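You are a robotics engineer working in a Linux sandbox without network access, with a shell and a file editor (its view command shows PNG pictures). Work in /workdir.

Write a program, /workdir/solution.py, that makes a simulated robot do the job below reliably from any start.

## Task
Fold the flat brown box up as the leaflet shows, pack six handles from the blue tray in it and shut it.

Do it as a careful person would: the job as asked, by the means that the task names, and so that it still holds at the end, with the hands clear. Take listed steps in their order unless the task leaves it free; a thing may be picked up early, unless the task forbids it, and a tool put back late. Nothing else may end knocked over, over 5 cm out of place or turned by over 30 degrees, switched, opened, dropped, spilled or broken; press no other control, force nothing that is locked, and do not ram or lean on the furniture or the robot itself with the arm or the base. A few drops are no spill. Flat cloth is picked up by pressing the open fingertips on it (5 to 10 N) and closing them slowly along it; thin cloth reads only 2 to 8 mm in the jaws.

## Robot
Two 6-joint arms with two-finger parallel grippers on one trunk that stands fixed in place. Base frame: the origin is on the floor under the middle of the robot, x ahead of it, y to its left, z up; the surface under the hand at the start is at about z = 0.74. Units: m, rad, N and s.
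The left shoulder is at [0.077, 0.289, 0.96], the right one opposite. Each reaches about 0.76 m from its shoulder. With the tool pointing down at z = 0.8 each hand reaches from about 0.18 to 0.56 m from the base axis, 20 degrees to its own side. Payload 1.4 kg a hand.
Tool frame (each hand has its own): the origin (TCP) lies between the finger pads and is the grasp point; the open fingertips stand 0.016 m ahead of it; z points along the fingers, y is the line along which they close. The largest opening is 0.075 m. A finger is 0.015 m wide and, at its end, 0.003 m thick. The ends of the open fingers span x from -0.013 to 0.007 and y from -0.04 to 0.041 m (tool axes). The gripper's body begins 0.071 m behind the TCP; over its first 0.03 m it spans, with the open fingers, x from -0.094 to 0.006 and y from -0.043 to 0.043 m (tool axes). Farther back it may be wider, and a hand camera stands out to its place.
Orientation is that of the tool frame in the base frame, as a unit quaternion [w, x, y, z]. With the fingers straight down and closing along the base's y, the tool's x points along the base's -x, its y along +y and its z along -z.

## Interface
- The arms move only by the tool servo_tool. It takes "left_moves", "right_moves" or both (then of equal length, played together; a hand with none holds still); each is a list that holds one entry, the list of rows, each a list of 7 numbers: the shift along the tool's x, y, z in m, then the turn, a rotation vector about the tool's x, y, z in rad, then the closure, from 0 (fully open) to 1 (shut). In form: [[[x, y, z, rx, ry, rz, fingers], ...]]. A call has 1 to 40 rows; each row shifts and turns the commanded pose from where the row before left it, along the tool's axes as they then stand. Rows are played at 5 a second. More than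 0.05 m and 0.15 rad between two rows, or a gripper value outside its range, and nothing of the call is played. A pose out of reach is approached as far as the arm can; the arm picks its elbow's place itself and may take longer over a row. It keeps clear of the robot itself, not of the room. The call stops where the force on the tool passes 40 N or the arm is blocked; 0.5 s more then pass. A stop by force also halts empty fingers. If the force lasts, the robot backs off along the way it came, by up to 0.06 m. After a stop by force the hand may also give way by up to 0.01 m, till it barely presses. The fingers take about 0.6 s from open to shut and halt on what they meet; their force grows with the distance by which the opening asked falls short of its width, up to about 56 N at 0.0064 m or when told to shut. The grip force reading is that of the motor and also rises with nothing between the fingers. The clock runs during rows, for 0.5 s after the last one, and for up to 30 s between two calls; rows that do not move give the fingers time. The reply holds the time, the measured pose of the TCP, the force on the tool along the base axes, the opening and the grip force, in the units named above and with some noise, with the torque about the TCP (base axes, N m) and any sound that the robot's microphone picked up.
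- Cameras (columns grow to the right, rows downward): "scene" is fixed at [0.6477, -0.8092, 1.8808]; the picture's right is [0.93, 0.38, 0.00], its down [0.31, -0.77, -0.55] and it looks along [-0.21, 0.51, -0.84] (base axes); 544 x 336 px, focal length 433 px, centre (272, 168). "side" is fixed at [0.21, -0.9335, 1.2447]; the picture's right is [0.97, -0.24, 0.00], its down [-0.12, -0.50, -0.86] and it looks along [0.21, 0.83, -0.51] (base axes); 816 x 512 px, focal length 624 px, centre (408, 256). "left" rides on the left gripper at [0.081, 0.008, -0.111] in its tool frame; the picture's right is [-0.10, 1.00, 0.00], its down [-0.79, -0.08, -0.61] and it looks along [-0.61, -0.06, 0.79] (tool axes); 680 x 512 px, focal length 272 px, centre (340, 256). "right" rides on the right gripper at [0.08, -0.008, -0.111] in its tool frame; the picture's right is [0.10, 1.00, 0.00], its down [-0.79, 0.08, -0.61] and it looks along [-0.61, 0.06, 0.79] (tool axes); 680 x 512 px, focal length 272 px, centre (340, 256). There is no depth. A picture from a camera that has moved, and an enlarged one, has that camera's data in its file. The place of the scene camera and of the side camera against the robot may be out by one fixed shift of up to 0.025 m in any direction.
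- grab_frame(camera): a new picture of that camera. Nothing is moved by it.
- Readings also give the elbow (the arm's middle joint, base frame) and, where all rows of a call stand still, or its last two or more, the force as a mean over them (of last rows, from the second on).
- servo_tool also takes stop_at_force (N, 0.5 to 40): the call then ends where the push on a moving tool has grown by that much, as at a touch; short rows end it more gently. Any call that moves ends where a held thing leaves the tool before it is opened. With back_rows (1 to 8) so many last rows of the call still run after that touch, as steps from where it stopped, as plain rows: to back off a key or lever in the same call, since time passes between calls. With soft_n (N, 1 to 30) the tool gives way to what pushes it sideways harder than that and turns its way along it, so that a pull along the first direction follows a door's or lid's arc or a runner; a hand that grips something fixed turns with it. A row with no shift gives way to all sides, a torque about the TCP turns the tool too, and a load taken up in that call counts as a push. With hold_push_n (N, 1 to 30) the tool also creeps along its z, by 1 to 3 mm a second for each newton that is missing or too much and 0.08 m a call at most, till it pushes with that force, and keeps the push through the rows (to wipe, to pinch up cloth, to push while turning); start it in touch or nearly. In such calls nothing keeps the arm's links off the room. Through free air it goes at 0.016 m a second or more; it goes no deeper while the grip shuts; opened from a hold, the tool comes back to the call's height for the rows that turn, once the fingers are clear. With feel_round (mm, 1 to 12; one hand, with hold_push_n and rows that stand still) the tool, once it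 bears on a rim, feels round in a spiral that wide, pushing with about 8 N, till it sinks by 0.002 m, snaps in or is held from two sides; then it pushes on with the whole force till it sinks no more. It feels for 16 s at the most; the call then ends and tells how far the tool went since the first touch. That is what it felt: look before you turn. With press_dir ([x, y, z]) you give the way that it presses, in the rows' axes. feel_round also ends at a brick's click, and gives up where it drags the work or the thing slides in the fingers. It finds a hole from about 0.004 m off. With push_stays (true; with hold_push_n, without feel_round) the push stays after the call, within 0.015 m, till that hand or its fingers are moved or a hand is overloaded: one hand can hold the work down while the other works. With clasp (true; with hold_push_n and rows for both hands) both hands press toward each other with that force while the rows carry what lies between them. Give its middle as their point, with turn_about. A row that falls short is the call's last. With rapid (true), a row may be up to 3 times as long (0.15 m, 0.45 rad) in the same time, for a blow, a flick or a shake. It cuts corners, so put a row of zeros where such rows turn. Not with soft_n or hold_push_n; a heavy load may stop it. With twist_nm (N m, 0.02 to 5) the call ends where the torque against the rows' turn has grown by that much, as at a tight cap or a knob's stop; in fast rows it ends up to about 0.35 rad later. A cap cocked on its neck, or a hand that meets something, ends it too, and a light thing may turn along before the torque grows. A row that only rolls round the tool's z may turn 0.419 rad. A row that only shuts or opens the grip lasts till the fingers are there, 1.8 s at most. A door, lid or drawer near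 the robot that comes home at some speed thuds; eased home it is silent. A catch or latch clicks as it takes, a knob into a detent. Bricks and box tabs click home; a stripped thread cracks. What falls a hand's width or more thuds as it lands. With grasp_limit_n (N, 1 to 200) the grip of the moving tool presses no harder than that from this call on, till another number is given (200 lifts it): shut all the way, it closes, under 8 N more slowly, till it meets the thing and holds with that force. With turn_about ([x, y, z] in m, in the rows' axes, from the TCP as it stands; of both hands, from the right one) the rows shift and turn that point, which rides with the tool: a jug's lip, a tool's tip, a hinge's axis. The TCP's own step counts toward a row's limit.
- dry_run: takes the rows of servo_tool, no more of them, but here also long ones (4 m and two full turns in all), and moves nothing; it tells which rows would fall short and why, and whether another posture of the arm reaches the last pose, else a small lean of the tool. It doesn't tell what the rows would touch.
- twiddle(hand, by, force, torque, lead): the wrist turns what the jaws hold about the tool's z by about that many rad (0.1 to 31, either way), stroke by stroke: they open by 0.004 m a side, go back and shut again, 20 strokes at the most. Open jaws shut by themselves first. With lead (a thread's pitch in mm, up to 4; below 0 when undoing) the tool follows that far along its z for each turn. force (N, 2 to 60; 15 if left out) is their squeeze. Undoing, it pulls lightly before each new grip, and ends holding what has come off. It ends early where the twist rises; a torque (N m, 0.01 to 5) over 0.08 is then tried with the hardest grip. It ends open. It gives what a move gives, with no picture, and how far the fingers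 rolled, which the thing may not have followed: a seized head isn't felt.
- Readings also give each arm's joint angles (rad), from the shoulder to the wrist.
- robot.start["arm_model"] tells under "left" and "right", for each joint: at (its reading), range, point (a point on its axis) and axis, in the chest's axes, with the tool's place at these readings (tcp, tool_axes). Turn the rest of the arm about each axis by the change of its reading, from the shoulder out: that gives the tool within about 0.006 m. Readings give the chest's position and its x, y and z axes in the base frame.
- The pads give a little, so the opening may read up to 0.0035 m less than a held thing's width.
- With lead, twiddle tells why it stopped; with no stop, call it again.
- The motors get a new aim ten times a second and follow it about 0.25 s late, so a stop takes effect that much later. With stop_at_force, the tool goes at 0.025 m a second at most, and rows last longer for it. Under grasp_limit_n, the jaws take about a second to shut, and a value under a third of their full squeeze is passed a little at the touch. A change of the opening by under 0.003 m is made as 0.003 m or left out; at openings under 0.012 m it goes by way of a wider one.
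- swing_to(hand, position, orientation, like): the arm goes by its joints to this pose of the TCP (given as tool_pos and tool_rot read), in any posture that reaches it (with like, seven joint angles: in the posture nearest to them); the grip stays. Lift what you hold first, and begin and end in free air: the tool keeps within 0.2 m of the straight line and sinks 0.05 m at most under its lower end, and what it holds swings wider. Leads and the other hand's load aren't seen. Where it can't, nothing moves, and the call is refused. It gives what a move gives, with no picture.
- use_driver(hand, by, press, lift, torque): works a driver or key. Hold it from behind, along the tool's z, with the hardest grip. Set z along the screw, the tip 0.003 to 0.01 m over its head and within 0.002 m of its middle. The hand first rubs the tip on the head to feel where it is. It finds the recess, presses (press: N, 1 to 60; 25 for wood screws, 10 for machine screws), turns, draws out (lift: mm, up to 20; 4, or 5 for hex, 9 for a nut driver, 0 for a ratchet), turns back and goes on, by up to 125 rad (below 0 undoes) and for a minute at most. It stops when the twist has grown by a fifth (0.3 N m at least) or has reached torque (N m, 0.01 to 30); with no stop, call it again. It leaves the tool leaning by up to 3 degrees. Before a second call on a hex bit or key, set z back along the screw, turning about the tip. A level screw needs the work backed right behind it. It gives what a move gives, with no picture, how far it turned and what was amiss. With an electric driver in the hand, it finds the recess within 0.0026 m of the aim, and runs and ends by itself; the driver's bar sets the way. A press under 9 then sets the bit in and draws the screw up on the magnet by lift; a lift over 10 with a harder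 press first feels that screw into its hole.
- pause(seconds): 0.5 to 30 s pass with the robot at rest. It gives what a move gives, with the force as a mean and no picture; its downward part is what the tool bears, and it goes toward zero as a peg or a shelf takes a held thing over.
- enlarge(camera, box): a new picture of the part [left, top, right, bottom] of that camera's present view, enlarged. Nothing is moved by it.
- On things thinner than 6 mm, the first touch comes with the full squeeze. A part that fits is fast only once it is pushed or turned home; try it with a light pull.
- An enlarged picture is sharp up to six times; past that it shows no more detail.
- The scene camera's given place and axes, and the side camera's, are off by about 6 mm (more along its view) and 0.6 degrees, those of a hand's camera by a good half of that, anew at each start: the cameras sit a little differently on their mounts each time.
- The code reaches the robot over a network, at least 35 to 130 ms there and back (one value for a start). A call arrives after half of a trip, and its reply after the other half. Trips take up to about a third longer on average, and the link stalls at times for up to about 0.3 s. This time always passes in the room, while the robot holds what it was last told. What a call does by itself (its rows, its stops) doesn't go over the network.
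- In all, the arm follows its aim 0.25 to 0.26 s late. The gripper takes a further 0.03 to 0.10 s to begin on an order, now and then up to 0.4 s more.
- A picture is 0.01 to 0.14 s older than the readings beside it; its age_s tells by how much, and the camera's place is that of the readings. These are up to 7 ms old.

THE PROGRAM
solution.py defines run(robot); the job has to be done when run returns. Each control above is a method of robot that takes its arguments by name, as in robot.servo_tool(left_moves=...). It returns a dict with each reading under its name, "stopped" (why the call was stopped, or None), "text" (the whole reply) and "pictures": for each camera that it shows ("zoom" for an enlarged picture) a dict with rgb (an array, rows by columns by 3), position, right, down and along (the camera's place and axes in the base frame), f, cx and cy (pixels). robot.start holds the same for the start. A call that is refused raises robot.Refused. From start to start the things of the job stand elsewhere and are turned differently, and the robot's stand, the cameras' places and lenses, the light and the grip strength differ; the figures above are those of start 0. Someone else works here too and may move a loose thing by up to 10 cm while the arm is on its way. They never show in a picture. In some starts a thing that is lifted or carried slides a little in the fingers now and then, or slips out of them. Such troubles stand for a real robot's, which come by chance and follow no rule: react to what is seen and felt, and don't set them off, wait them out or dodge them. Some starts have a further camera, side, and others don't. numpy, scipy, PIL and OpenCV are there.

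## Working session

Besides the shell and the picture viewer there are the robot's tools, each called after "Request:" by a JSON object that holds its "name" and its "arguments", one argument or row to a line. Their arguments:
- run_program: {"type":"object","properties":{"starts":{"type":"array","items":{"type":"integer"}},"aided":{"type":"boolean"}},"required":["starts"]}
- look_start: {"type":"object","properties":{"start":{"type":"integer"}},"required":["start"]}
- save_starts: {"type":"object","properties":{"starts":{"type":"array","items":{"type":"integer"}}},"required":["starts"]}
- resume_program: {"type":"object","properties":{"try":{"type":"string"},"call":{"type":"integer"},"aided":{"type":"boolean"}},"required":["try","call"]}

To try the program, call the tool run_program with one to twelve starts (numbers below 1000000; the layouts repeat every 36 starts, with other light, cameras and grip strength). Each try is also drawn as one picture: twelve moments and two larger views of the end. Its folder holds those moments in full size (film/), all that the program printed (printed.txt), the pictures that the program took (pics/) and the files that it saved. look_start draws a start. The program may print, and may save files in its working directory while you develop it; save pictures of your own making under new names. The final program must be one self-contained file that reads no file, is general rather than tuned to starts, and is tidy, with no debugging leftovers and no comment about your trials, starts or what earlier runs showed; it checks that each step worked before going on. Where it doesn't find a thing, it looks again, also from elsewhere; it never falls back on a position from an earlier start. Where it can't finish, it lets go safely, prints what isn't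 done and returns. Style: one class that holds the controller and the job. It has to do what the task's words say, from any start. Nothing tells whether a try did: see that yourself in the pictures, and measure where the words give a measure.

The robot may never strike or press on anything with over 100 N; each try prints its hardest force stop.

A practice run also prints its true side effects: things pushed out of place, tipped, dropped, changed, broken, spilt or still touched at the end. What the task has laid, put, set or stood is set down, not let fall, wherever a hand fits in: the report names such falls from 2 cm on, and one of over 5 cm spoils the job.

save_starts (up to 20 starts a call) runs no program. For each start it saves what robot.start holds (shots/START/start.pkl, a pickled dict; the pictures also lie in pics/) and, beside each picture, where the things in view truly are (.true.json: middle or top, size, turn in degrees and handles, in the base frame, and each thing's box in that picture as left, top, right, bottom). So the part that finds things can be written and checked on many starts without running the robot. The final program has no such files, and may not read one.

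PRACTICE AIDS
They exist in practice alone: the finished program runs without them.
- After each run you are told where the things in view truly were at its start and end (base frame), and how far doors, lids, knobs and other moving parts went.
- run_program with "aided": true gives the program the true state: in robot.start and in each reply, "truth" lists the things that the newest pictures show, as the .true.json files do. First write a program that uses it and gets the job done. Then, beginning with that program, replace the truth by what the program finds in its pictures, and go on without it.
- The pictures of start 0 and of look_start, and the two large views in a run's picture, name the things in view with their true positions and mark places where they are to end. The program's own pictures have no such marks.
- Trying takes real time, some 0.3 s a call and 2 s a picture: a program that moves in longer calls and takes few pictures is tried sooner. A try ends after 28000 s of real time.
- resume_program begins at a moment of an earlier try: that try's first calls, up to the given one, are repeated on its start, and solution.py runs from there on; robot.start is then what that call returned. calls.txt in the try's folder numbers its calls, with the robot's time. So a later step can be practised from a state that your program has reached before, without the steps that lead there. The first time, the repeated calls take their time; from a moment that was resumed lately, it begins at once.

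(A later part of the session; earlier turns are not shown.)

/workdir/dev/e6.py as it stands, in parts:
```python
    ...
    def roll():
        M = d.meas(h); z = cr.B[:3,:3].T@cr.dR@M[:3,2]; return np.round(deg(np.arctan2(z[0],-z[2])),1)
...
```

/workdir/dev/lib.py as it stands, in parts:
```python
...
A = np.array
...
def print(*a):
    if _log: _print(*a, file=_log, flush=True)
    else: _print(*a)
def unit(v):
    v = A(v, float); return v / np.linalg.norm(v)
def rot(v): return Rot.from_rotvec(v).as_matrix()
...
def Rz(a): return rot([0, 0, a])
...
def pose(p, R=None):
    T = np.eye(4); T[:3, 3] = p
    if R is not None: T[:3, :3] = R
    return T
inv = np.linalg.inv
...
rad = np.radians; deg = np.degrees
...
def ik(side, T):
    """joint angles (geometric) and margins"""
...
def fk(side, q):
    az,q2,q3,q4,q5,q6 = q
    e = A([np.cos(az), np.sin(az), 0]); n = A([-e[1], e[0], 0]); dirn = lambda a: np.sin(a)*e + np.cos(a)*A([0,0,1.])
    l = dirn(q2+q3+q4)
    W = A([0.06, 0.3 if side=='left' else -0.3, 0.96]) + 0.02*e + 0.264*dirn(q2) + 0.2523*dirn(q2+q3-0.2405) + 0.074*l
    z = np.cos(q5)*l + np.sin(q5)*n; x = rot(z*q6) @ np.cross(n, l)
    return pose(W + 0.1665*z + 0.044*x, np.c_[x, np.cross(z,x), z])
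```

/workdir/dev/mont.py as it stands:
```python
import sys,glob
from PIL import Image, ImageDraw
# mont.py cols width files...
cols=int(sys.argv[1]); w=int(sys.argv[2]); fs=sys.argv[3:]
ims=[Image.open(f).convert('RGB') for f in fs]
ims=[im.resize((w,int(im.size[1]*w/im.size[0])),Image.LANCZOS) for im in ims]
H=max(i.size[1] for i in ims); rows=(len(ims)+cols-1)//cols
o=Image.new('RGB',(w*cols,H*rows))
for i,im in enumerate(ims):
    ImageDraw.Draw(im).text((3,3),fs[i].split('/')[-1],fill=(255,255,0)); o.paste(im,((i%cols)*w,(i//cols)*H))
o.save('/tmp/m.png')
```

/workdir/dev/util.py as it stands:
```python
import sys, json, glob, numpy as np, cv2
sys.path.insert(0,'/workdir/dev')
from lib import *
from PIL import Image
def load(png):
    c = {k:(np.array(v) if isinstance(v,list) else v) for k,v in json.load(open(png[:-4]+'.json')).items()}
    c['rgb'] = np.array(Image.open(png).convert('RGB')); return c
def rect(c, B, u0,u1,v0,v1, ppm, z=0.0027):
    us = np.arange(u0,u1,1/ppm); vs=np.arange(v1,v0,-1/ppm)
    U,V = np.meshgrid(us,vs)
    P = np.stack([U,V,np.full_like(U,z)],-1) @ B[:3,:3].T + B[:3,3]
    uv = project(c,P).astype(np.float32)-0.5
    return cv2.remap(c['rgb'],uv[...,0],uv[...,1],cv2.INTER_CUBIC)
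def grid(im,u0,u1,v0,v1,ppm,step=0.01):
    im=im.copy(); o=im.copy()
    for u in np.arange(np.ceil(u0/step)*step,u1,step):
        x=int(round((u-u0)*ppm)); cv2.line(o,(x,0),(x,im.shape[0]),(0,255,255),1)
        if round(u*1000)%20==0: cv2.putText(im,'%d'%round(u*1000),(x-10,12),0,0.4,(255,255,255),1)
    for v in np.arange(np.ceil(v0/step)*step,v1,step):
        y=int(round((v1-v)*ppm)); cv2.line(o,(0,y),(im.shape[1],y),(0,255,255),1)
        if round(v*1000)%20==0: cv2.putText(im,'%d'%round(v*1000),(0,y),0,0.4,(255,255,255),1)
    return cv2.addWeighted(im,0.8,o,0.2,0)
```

View /tmp/m.png

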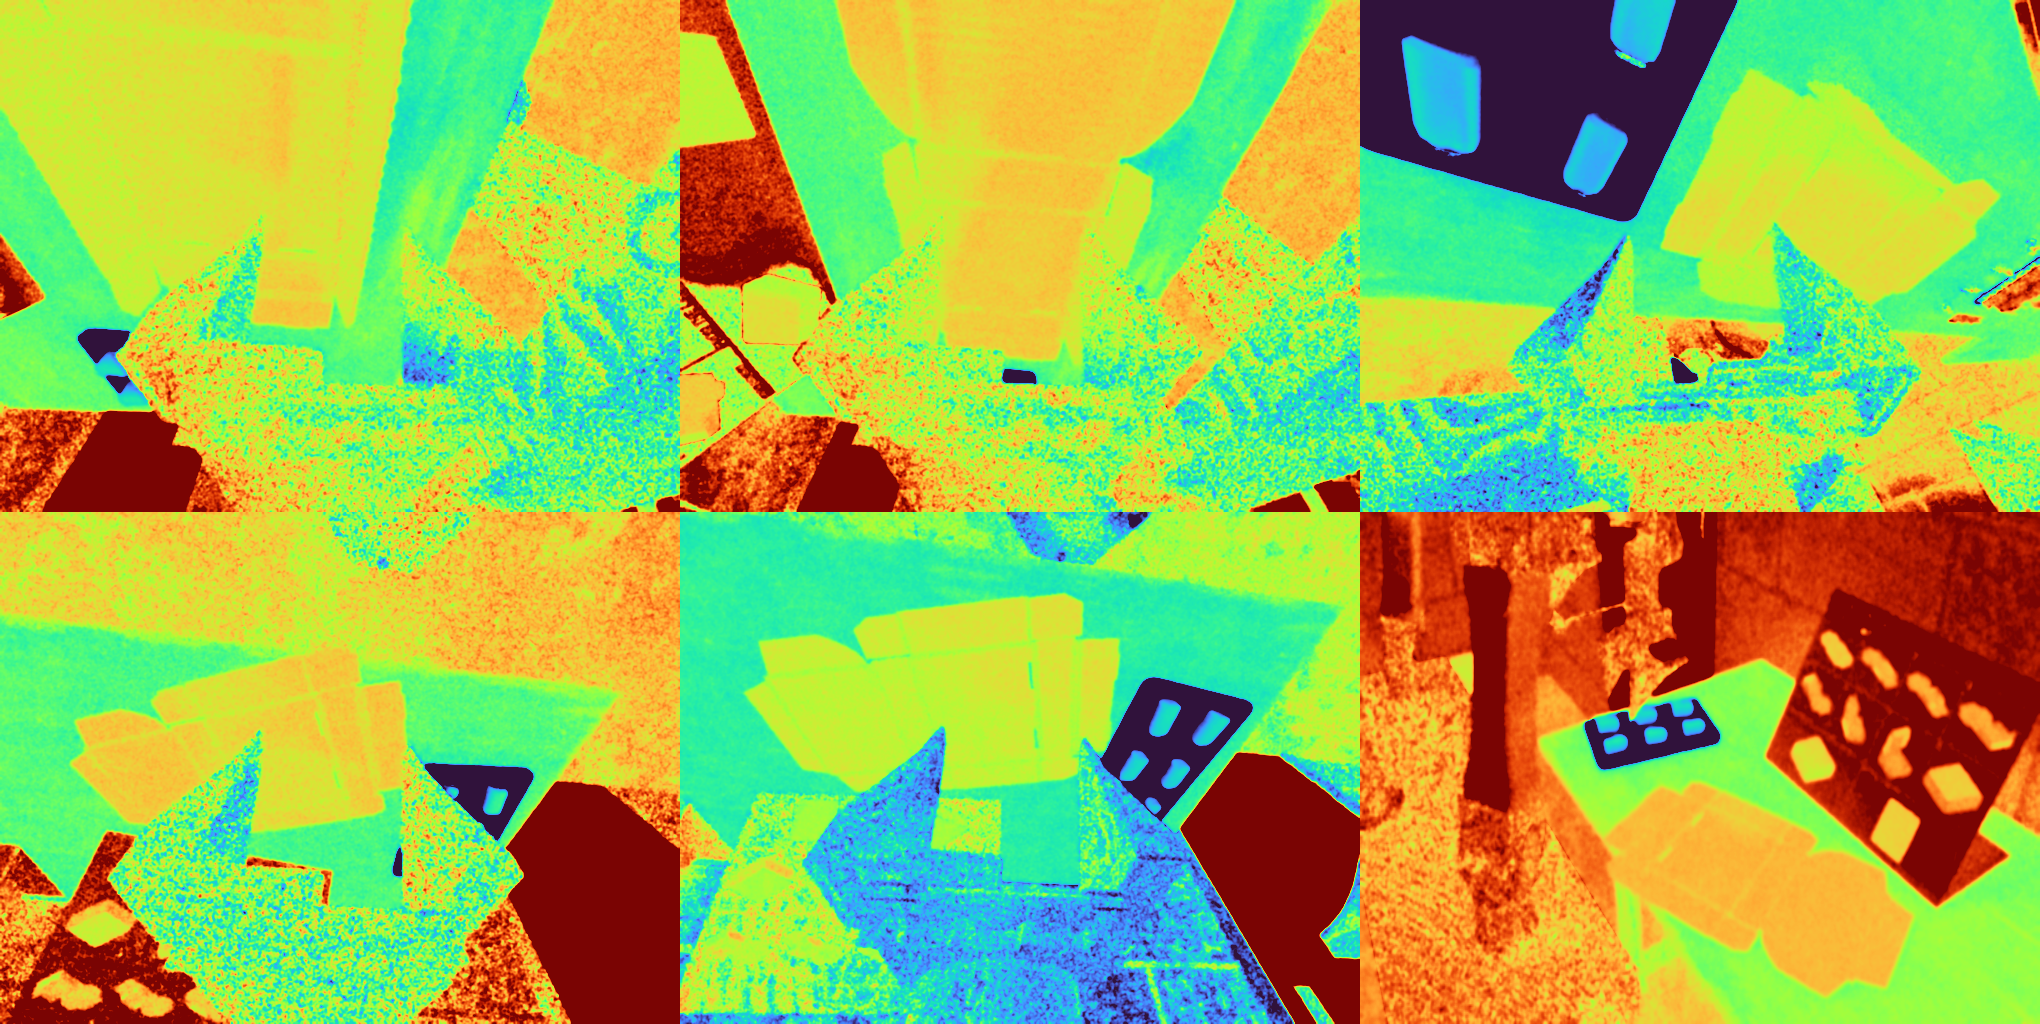

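```bash
cd /workdir; cat > dev/vis.py <<'EOF'
import cv2
from scipy.ndimage import map_coordinates
TABLE = 0.74
CARD = 0.0028
UP = A([0, 0, 1.0])


def blank_panels():
    """The panels of the blank: parent, a point of the crease, the way out from it, outline (mm)."""
    both = lambda half: half + [(-u, v) for u, v in half[::-1]]
    table = {
        'base': (None, (0, 0), 0, both([(86.5, -76.5), (86.5, 76.5)])),
        'front': ('base', (0, 76.5), 90, both([(88, 76.5), (88, 124.7)])),
        'rim': ('front', (0, 124.7), 90, both([(83.3, 124.7), (83, 131.5)])),
        'inner': ('rim', (0, 131.5), 90, both([(83, 131.5), (80.3, 176.5)])),
        'back': ('base', (0, -76.5), -90, both([(86.5, -124.7), (86.5, -76.5)])),
        'lid': ('back', (0, -124.7), -90, both([(82, -267), (82, -124.7)])),
        'flap': ('lid', (0, -267), -90, both([(64.7, -305), (77, -267)])),
    }
    for name, k in (('far', 1), ('near', -1)):
        flip = lambda points: [(k * u, v) for u, v in points][::k]
        table[name + ' side'] = ('base', (k * 86.5, 0), 90 - 90 * k,
                                 flip([(86.5, -73.1), (134.4, -73.1), (134.4, 73.1), (86.5, 73.1)]))
        table[name + ' front ear'] = (name + ' side', (k * 110, 73.1), 90,
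                                      flip([(89.5, 73.1), (132, 73.1), (132, 113), (122, 132), (89.5, 132)]))
        table[name + ' back ear'] = (name + ' side', (k * 110, -73.1), -90,
                                     flip([(89.5, -127), (122, -127), (132, -107), (132, -73.1), (89.5, -73.1)]))
        table[name + ' wing'] = ('lid', (k * 82, -200), 90 - 90 * k,
                                 flip([(82, -258), (121.3, -243), (121.3, -173), (113, -156), (105, -143),
                                       (95, -133), (82, -127.5)]))
    panels = {}
    for name, (parent, point, way, outline) in table.items():
        corners = np.c_[A(outline) / 1000, np.full(len(outline), CARD / 2)]
        panels[name] = dict(parent=parent, point=A([point[0] / 1000, point[1] / 1000, CARD / 2]), way=rad(way),
                            axis=np.cross(Rz(rad(way))[:, 0], UP), corners=corners,
                            chain=(panels[parent]['chain'] + [name]) if parent else [])
    return panels


PANELS = blank_panels()
NAMES = list(PANELS)
HINGES = NAMES[1:]


def edge_samples(step=0.005):
    """Points along every panel's outline and along the slots: place, direction, panel, kind."""
    rows = []
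    for k, (name, panel) in enumerate(PANELS.items()):
        creases = [p for n, p in PANELS.items() if p['parent'] and name in (n, p['parent'])]
        lines = [(a, b, None) for a, b in zip(panel['corners'], np.roll(panel['corners'], -1, 0))]
        if name == 'base':
            lines += [(A([u, 0.0698, CARD]), A([u + 0.034, 0.0698, CARD]), SLOT) for u in (-0.064, 0.030)]
        for a, b, kind in lines:
            length = np.linalg.norm(b - a)
            folded = any(max(np.linalg.norm(np.cross(q - p['point'], p['axis'])) for q in (a, b)) < 0.001
                         for p in creases)
            count = int(length / step)
            for t in (np.arange(count) + 0.5) / max(count, 1):
                point = a + (b - a) * t
                if name == 'inner' and point[1] > 0.176 and 0.03 < abs(point[0]) < 0.064:
                    point = point + [0, 0.0025, 0]
                rows.append([*point, *(b - a) / length, k, kind or (CREASE if folded else CUT)])
    rows = A(rows)
    return rows[:, :3], rows[:, 3:6], rows[:, 6].astype(int), rows[:, 7].astype(int)


CREASE, CUT, SLOT = range(3)
EDGE_POINT, EDGE_WAY, EDGE_PANEL, EDGE_KIND = edge_samples()


def move(T, points):
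    return A(points) @ T[:3, :3].T + T[:3, 3]


def turn_about(point, vector):
    R = rot(vector)
    return pose(point - R @ point, R)


def panel_poses(B, angles):
    """For each panel, the map from the flat blank to where it is now."""
    poses = {'base': B}
    for name in HINGES:
        panel = PANELS[name]
        poses[name] = poses[panel['parent']] @ turn_about(panel['point'], panel['axis'] * rad(angles[name]))
    return poses


def card_hits(poses, eye, points):
    """For each panel, how far along the ray from eye to each point it is met (1 is at the point)."""
    hits = np.full((len(NAMES), len(points)), np.inf)
    for k, name in enumerate(NAMES):
        back = inv(poses[name])
        origin = move(back, eye)
        rays = move(back, points) - origin
        t = (CARD / 2 - origin[2]) / np.where(abs(rays[:, 2]) < 1e-9, 1e-9, rays[:, 2])
        flat = origin[:2] + rays[:, :2] * t[:, None]
        corners = PANELS[name]['corners'][:, :2]
        sides = np.roll(corners, -1, 0) - corners
        inward = np.c_[-sides[:, 1], sides[:, 0]]
        inside = (flat @ inward.T >= np.sum(corners * inward, 1)).all(1) & (t > 0)
        hits[k, inside] = t[inside]
    return hits


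def prepare(picture):
    """Adds the colour planes that the searches use."""
    rgb = cv2.GaussianBlur(picture['rgb'].astype(np.float32), (0, 0), 0.8)
    red, green, blue = rgb[..., 0], rgb[..., 1], rgb[..., 2]
    brown = (red - blue > 0.2 * red + 3) & (green > blue)
    return dict(picture, hue=(green - (red + blue) / 2) / np.maximum(red - blue, 8), light=np.log(rgb.mean(2) + 6),
                brown=brown, other=cv2.dilate((~brown).astype(np.uint8), np.ones((5, 5), np.uint8)))


def pixels(view, C, points):
    local = (A(points) - C[:3, 3]) @ C[:3, :3]
    return local[..., :2] / np.maximum(local[..., 2:], 1e-3) * view['f'] + [view['cx'], view['cy']]


def sample(plane, uv, order=1, outside=None):
    extra = dict(mode='nearest') if outside is None else dict(mode='constant', cval=outside)
    return map_coordinates(plane, [uv[..., 1] - 0.5, uv[..., 0] - 0.5], order=order, **extra)


def visible_edges(view, C, B, angles, only=None):
    """The card's edges that this camera should see: outlines against the table, and cut edges before card."""
    poses = panel_poses(B, angles)
    index = np.arange(len(EDGE_KIND)) if only is None else np.flatnonzero(np.isin(EDGE_PANEL, only))
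    T = A([poses[name] for name in NAMES])[EDGE_PANEL[index]]
    point = np.einsum('nij,nj->ni', T[:, :3, :3], EDGE_POINT[index]) + T[:, :3, 3]
    way, normal = np.einsum('nij,nj->ni', T[:, :3, :3], EDGE_WAY[index]), T[:, :3, 2]
    eye = C[:3, 3]
    ray = point - eye
    across = np.cross(way, ray)
    across /= np.linalg.norm(across, axis=1, keepdims=True)
    across *= np.sign(np.sum(across * np.cross(way, normal), 1) + 1e-12)[:, None]
    rim = point + normal * (CARD / 2 * np.sign(np.sum(normal * across, 1)))[:, None]
    distance = np.linalg.norm(ray, axis=1)
    hidden = card_hits(poses, eye, point)
    hidden[EDGE_PANEL[index], np.arange(len(index))] = np.inf
    seen = (hidden.min(0) > 1 - 0.004 / distance) & (ray @ C[:3, 2] > 0.04)
    beyond = np.minimum(*[card_hits(poses, eye, rim + across * gap).min(0) for gap in (0.0012, 0.004)])
    kind = EDGE_KIND[index]
    outline = np.isinf(beyond) & (kind != SLOT)
    before_card = (kind == SLOT) | ((kind == CUT) & np.isfinite(beyond) & ((beyond - 1) * distance > 0.008))
    point = np.where(outline[:, None], rim, point)
    uv = pixels(view, C, point)
    along = pixels(view, C, point + way * 1e-4) - uv
    scale = np.linalg.norm(along, axis=1) / 1e-4
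    along /= scale[:, None] * 1e-4 + 1e-12
    out = np.c_[-along[:, 1], along[:, 0]]
    out *= np.sign(np.sum(out * (pixels(view, C, point + across * 1e-4) - uv), 1))[:, None]
    keep = seen & (outline | before_card) & (sample(view['other'], uv, 0, 1) == 0)
    found = dict(point=point, uv=uv, along=along, out=out, outline=outline, panel=EDGE_PANEL[index],
                 worth=np.clip(scale * 0.005 / 5, 0, 1))
    return {key: value[keep] for key, value in found.items()}, poses


def edge_response(view, edges, reach):
    """How much like the expected edge the picture looks across each one; 1 is a clear edge."""
    offsets = np.arange(-reach - 4, reach + 4.01, 0.5)
    line = edges['uv'][:, None] + offsets[None, :, None] * edges['out'][:, None]
    band = line[None] + A([-2.0, 0, 2.0])[:, None, None, None] * edges['along'][None, :, None]
    hue, light = sample(view['hue'], band).mean(0), sample(view['light'], band).mean(0)
    run = lambda plane, kernel: cv2.filter2D(plane, -1, A([kernel], np.float32), borderType=cv2.BORDER_REPLICATE)
    step = run(hue, np.r_[np.ones(4), 0, -np.ones(4)] / 4) / 0.05
    dark = np.minimum(run(light, np.r_[np.ones(4) / 4, np.zeros(2), -np.ones(5) / 5, np.zeros(6)]),
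                      run(light, np.r_[np.zeros(6), -np.ones(5) / 5, np.zeros(2), np.ones(4) / 4])) / 0.10
    shade = abs(run(light, np.r_[np.ones(4), 0, -np.ones(4)] / 4)) / 0.25
    response = np.where(edges['outline'][:, None], step, np.maximum(dark, np.minimum(shade, 0.9)))
    response[sample(view['other'], line, 0, 1) > 0] = 0
    return offsets[8:-8], response[:, 8:-8]


def edge_score(view, C, B, angles, only=None, reach=2):
    """Evidence for a state of the box: edges found where it puts them count for it, missing ones against."""
    edges, _ = visible_edges(view, C, B, angles, only)
    if not len(edges['uv']):
        return 0.0
    offsets, response = edge_response(view, edges, reach)
    best = (np.clip(response, 0, 1) * (1 - 0.3 * (offsets / reach) ** 2)).max(1)
    return float(np.sum((best - 0.45) * edges['worth']))


def joint_axes(side, q):
    k = ik(side, fk(side, q))
    return k['pts'], k['J'][3:].T


def place_pose(place):
    return pose([place[0], place[1], TABLE], Rz(place[2]))


def fit_box(view, side, q, mount, slack, place, angles, free, spread, reaches=(16, 10, 6, 4, 3, 3)):
    """Fits the arm's joint errors, the box's place and the free hinges to one picture of a hand's camera."""
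    prior = np.r_[slack, place, rad([angles[name] for name in free])]
    x, angles = prior.copy(), dict(angles)
    for reach in reaches:
        C, B = fk(side, q + x[:6]) @ mount, place_pose(x[6:9])
        edges, poses = visible_edges(view, C, B, angles)
        if len(edges['uv']) < 10:
            return None
        offsets, response = edge_response(view, edges, reach)
        rows = np.arange(len(response))
        j = np.clip((np.minimum(response, 1.0) + 0.1 * response - 0.2 * abs(offsets) / reach).argmax(1), 1, len(offsets) - 2)
        for _ in range(3):
            j = np.clip(j + (response[rows, j + 1] > response[rows, j]) - (response[rows, j - 1] > response[rows, j]),
                        1, len(offsets) - 2)
        a, b, c = response[rows, j - 1], response[rows, j], response[rows, j + 1]
        miss = offsets[j] + np.clip(0.25 * (a - c) / np.minimum(a - 2 * b + c, -1e-6), -0.5, 0.5)
        P = edges['point']
        pull = np.stack([np.sum((pixels(view, C, P + e) - edges['uv']) * edges['out'], 1) / 1e-5
                         for e in np.eye(3) * 1e-5], 1)
        motions = [-np.cross(axis, P - point) for point, axis in zip(*joint_axes(side, q + x[:6]))]
        motions += [A([1.0, 0, 0]), A([0, 1.0, 0]), np.cross(UP, P - B[:3, 3])]
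        for name in free:
            moved = np.isin(edges['panel'], [k for k, n in enumerate(NAMES) if name in PANELS[n]['chain']])
            T = poses[name]
            motions.append(np.cross(T[:3, :3] @ PANELS[name]['axis'], P - move(T, PANELS[name]['point'])) * moved[:, None])
        J = np.stack([np.sum(pull * motion, 1) for motion in motions], 1)
        trust = (b > 0.5) * edges['worth'] * np.where(edges['outline'], 1, 0.3) / max(1.5, reach / 2) ** 2
        change = np.zeros(len(x))
        for _ in range(5):
            weight = trust / (1 + ((miss - J @ change) / max(0.8, reach / 4)) ** 2)
            information = J.T @ (J * weight[:, None]) + np.diag(spread ** -2.0)
            change = np.linalg.solve(information, J.T @ (weight * miss) + (prior - x) / spread ** 2)
        x += change
        angles.update(zip(free, deg(x[9:])))
    good = (b > 0.5) & (abs(miss - J @ change) < 1.5)
    return dict(slack=x[:6], place=x[6:9], angles=angles, good=float(np.sum(good * edges['worth'])),
                share=float(np.sum(good * edges['worth']) / np.sum(edges['worth'])), cover=inv(information),
                edges=edges, ok=good)


FINGER = A([[6.3, 23.3, -60], [6.3, 23.4, -50], [6.3, 15.6, -31], [6.3, 7.5, -12], [6.3, 2.6, 15.3], [6.3, 0, 15.3],
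            [-5.7, 0, 15.3], [-23.4, 0, -8], [-42.9, 0, -38]]) / 1000


def fit_mount(view, mount, gap):
    """Corrects the camera's place on the hand by the outline of the open fingers."""
    points, ways = [], []
    for k in (1, -1):
        corners = (FINGER + [0, gap / 2, 0]) * [1, k, 1]
        for a, b, count in zip(corners, corners[1:], (1, 5, 5, 8, 2, 4, 6, 6)):
            points += [a + (b - a) * t for t in (np.arange(count) + 0.5) / count]
            ways += [unit(b - a) * k] * count
    points, ways = A(points), A(ways)
    light = cv2.GaussianBlur(view['rgb'].max(2).astype(np.float32), (0, 0), 0.6)
    shifted = lambda x: pose(mount[:3, 3] + x[:3], mount[:3, :3] @ rot(x[3:]))
    spread, x = np.r_[[0.003] * 3, [0.0045] * 3], np.zeros(6)
    for reach in (20, 14, 10, 6, 4, 3, 3):
        uv = pixels(view, shifted(x), points)
        along = pixels(view, shifted(x), points + ways * 1e-4) - uv
        out = np.c_[-along[:, 1], along[:, 0]] / np.linalg.norm(along, axis=1, keepdims=True)
        offsets = np.arange(-reach, reach + 0.01, 0.25)
        across = lambda shift: sample(light, uv[:, None] + (offsets + shift)[None, :, None] * out[:, None])
        response = across(1) - across(-1)
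        miss, clear = offsets[response.argmax(1)], response.max(1) > 12
        J = np.stack([np.sum((pixels(view, shifted(x + e), points) - uv) * out, 1) / 1e-5 for e in np.eye(6) * 1e-5], 1)
        change = np.zeros(6)
        for _ in range(5):
            weight = clear / 0.36 / (1 + ((miss - J @ change) / max(0.4, reach / 6)) ** 2)
            change = np.linalg.solve(J.T @ (J * weight[:, None]) + np.diag(spread ** -2.0), J.T @ (weight * miss) - x / spread ** 2)
        x += change
    return shifted(x), int(np.sum(clear & (abs(miss - J @ change) < 1)))


def camera_pose(picture):
    return pose(picture['position'], np.c_[picture['right'], picture['down'], picture['along']])
EOF
cat > dev/tru.py <<'EOF'
TN = {'front wall':'front','wall top':'rim','inner wall':'inner','back wall':'back','lid':'lid','lid flap':'flap','left side':'far side','right side':'near side','left front ear':'far front ear','right front ear':'near front ear','left back ear':'far back ear','right back ear':'near back ear','left lid wing':'far wing','right lid wing':'near wing'}
def true_angles(things):
    a = {n:0.0 for n in HINGES}
    for k,n in TN.items():
        if 'B '+k in things: a[n]=things['B '+k]['now']
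    return a
def true_place(things):
    b=things['B']; return A([b['centre'][0],b['centre'][1],rad(b['yaw']%360-180)])
def overlay(view, fit, scale=1):
    im=view['rgb'].copy(); e=fit['edges']
    for uv,o,ok in zip(e['uv'],e['outline'],fit['ok']): cv2.circle(im,(int(uv[0]*16-8),int(uv[1]*16-8)),18,((0,255,0) if o else (0,255,255)) if ok else ((255,0,0) if o else (255,0,255)),-1,cv2.LINE_AA,4)
    return im
def tile(ims, cols, path='/tmp/m.png'):
    from PIL import Image
    ims=[cv2.resize(i,(680,512)) for i in ims]; ims+= [ims[0]*0]*(-len(ims)%cols)
    Image.fromarray(np.vstack([np.hstack(ims[i:i+cols]) for i in range(0,len(ims),cols)])).save(path)
EOF
cat > /tmp/t.py <<'EOF'
import sys; sys.path.insert(0,'/workdir/dev')
from util import *
exec(open('dev/vis.py').read()); exec(open('dev/tru.py').read())
S=pickle.load(open('runs/018_start12/shots.pkl','rb')); ims=[]
for s in S:
    t0=time.time(); h=s['h']; v=prepare(s['c']); m0=inv(s['M'])@camera_pose(v); mount,n=fit_mount(v,m0,s['gap'])
    ang=true_angles(S[-1]['things']); pl=true_place(s['things']); q=ik(h,s['M'])['q']
    free=['far side','near side']
    f=fit_box(v,h,q,mount,np.zeros(6),pl,ang,free,np.r_[rad([1,1,1,2,2,2]),.0005,.0005,.005,rad([10,10])])
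    print(h,n,np.round((mount-m0)[:3,3]*1000,1),'q',np.round(deg(q)),'slack',np.round(deg(f['slack']),1),'sd',np.round(deg(np.sqrt(np.diag(f['cover'])[:6])),1),np.round([f['angles'][k] for k in free],1),round(f['good']),round(f['share'],2),round(time.time()-t0,2))
    ims.append(overlay(v,f))
print(ang)
tile(ims,3)
EOF
python3 /tmp/t.py
```

```text
right 72 [-1.8  2.6 -1.9] q [ 42.  29. 104.  47.  -0. -46.] slack [ 0.3  0.1  0.1 -0.4 -0.1 -0.7] sd [0.3 0.3 0.6 0.6 0.3 0.5] [85.5 74.2] 119 0.97 0.2
right 67 [-1.2  1.7 -1.6] q [  35.   26.  100.   54.    0. -118.] slack [ 0.3  0.   0.6 -0.6  0.4 -0.7] sd [0.2 0.4 0.6 0.5 0.3 0.4] [85.1 74.8] 158 0.95 0.18
right 70 [-1.4  2.2 -1.5] q [ 19.  27. 100.  53.  -0. -68.] slack [ 0.5  0.1  0.  -0.3  0.5 -0.6] sd [0.2 0.5 0.7 0.5 0.2 0.4] [84.7 75.2] 117 0.95 0.2
right 68 [-1.5  1.9 -1.7] q [  11.   22.  109.   49.   -0. -117.] slack [ 0.5 -0.4  0.6 -0.4  0.7 -0.5] sd [0.2 0.4 0.5 0.4 0.2 0.4] [83.9 75.1] 162 0.97 0.19
right 69 [-1.8  2.6 -1.8] q [ 42.  50.  64.  61.   4. -45.] slack [ 0.2  0.3  0.1 -0.3 -0.5 -0.7] sd [0.2 0.4 0.7 0.6 0.4 0.4] [85.1 73.5] 114 0.97 0.22
right 55 [-1.6  1.8 -2.2] q [  17.   41.   84.   55.    0. -115.] slack [ 0.3 -0.   0.7 -0.5  0.5 -0.6] sd [0.2 0.5 0.6 0.4 0.3 0.3] [84.8 77.6] 107 0.76 0.19
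left 65 [-0.3 -0.   1.7] q [-28.  21. 110.  38. -15. 118.] slack [-0.1  0.2  0.1 -0.1  0.9  0.9] sd [0.2 0.3 0.4 0.4 0.2 0.4] [84.9 75.5] 171 0.97 0.18
left 71 [ 0.1 -0.4  1.5] q [-49.  34.  96.  42.  -8.  41.] slack [ 0.   0.4  0.3 -0.4  1.4  1.2] sd [0.2 0.2 0.5 0.6 0.3 0.4] [86.7 74.8] 140 0.97 0.23
{'front': 0.2, 'rim': -0.1, 'inner': -0.0, 'back': -0.0, 'lid': 0.0, 'flap': 0.0, 'far side': 84.2, 'far front ear': -6.7, 'far back ear': -6.9, 'far wing': 0.6, 'near side': 73.2, 'near front ear': -0.0, 'near back ear': -0.0, 'near wing': 0.0}
```

View /tmp/m.png

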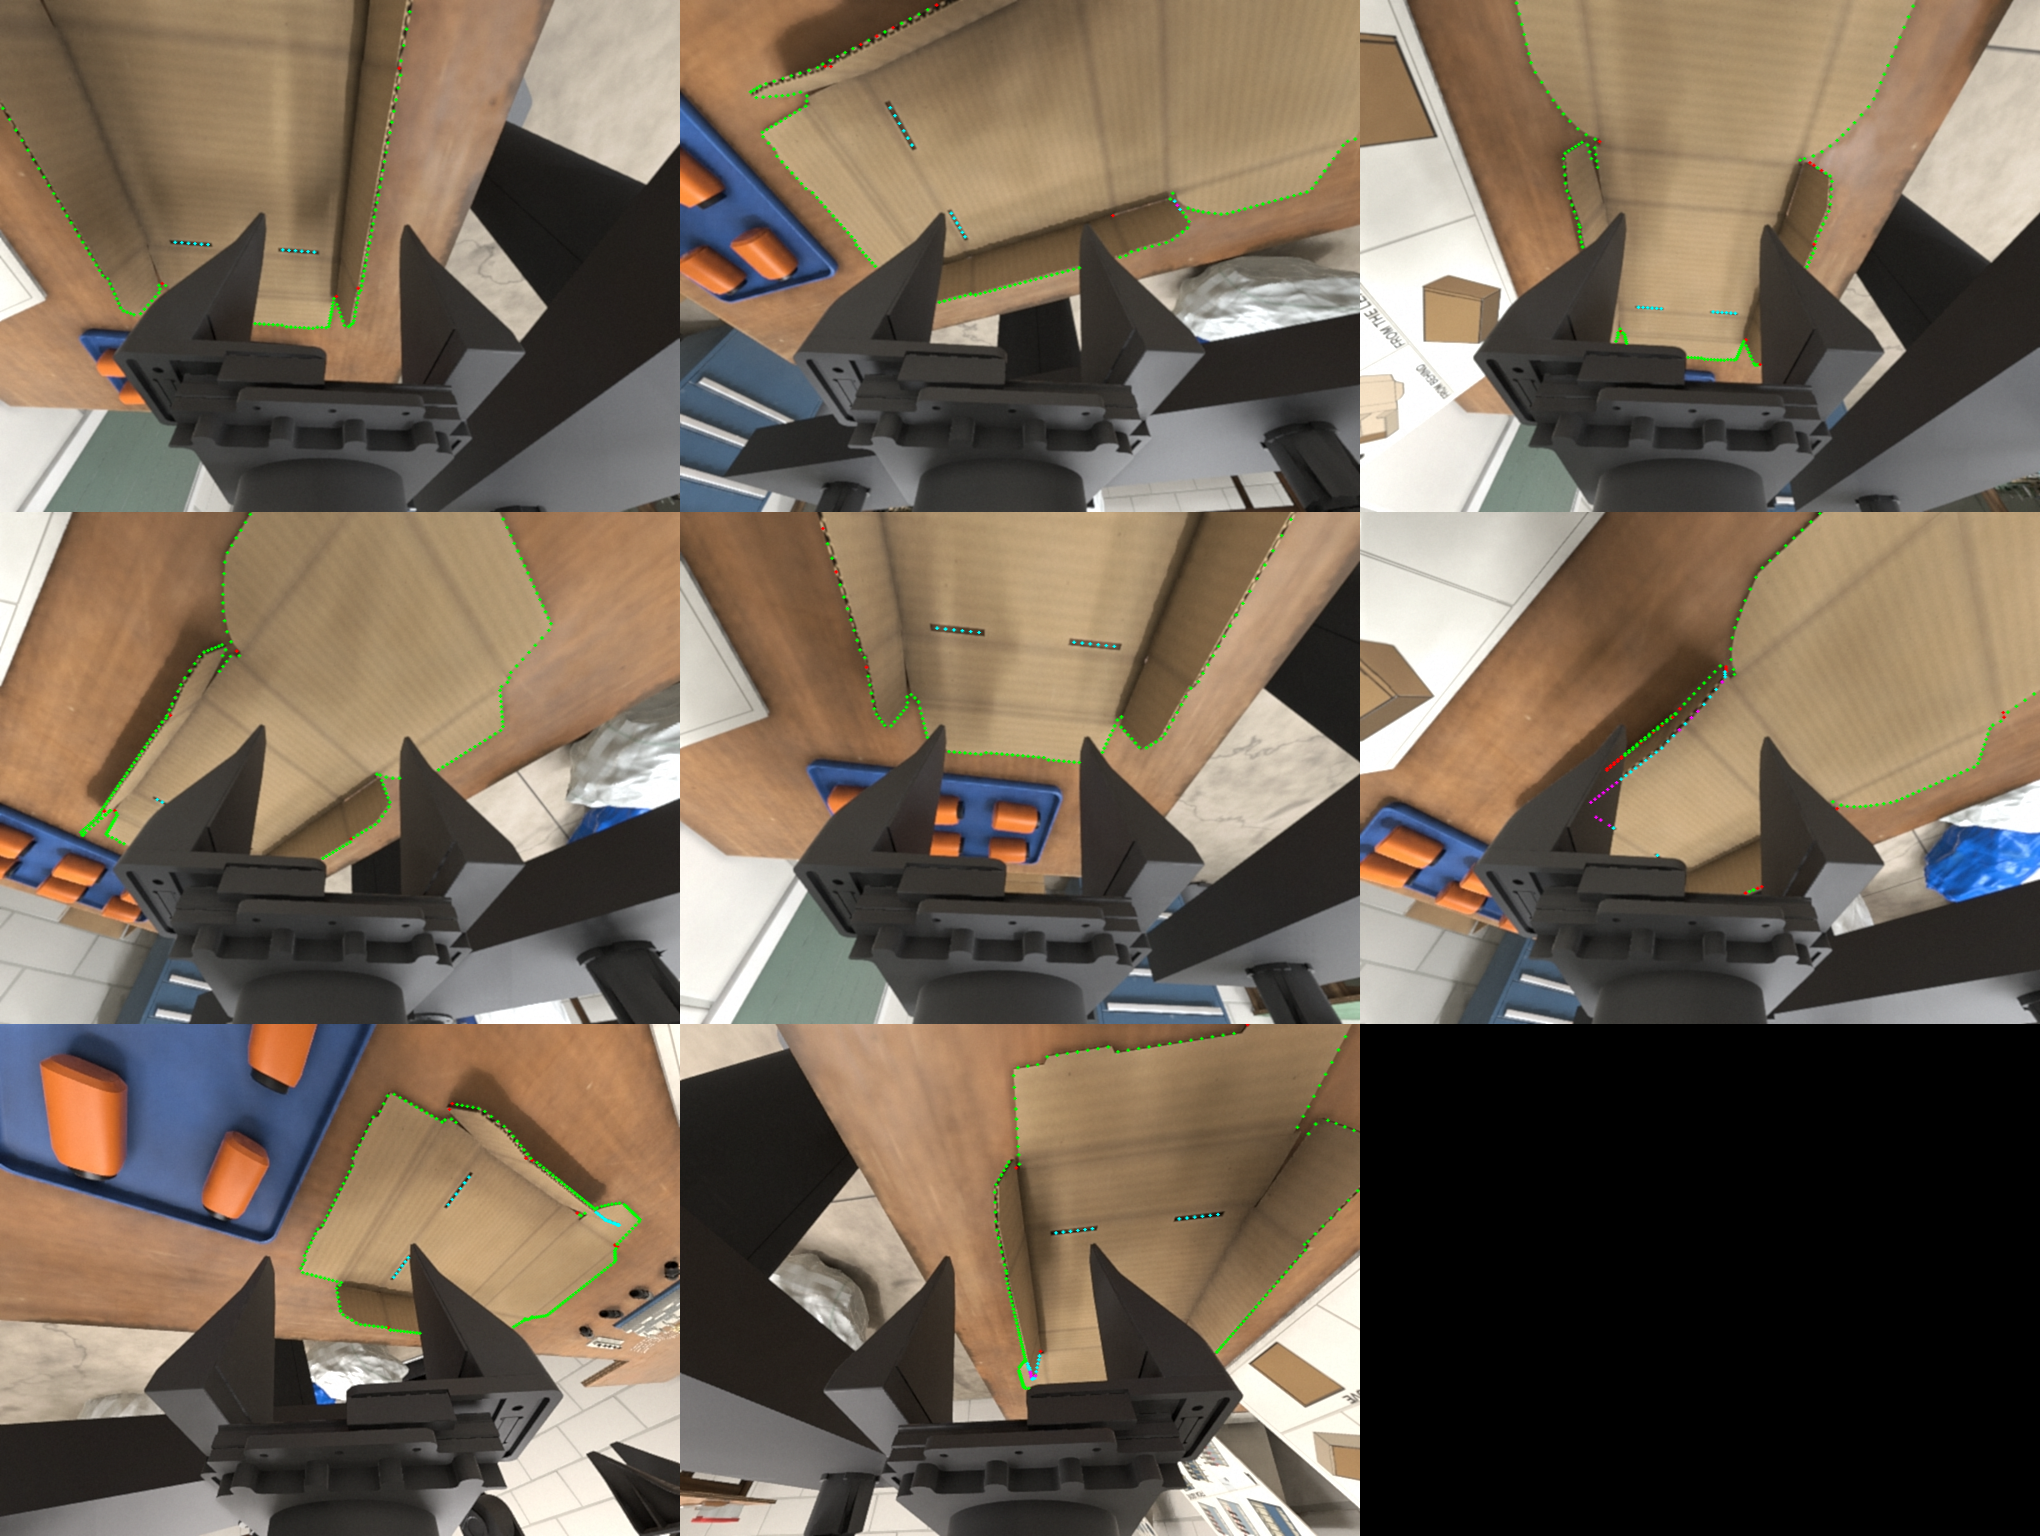

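```bash
cd /workdir; ls; ls dev; wc -l dev/*.py; cat dev/b.sh dev/last.sh
```

```text
__pycache__
dev
pics
runs
shots
solution.py
start0
b.sh
cal.py
e1.py
e2.py
e3.py
e4.py
e5.py
e6.py
e7.py
e8.py
e9.py
ex.py
last.sh
layouts.json
lib.py
mont.py
tru.py
trueB.pkl
util.py
vis.py
vis0.py
   15 dev/cal.py
   19 dev/e1.py
   24 dev/e2.py
   25 dev/e3.py
   25 dev/e4.py
   26 dev/e5.py
   36 dev/e6.py
   20 dev/e7.py
    8 dev/e8.py
   10 dev/e9.py
   60 dev/ex.py
  160 dev/lib.py
   11 dev/mont.py
   16 dev/tru.py
   22 dev/util.py
  269 dev/vis.py
   39 dev/vis0.py
  785 total
#!/bin/bash
# b.sh file... : concatenates into solution.py
cd /workdir; cat "$@" > solution.py; python3 -m py_compile solution.py
#!/bin/bash
# last.sh cols width [pattern]
cd /workdir; R=$(ls -d runs/* | tail -1); cat $R/log.txt; python3 dev/mont.py ${1:-4} ${2:-450} $R/pics/${3:-*zoom}.png
```

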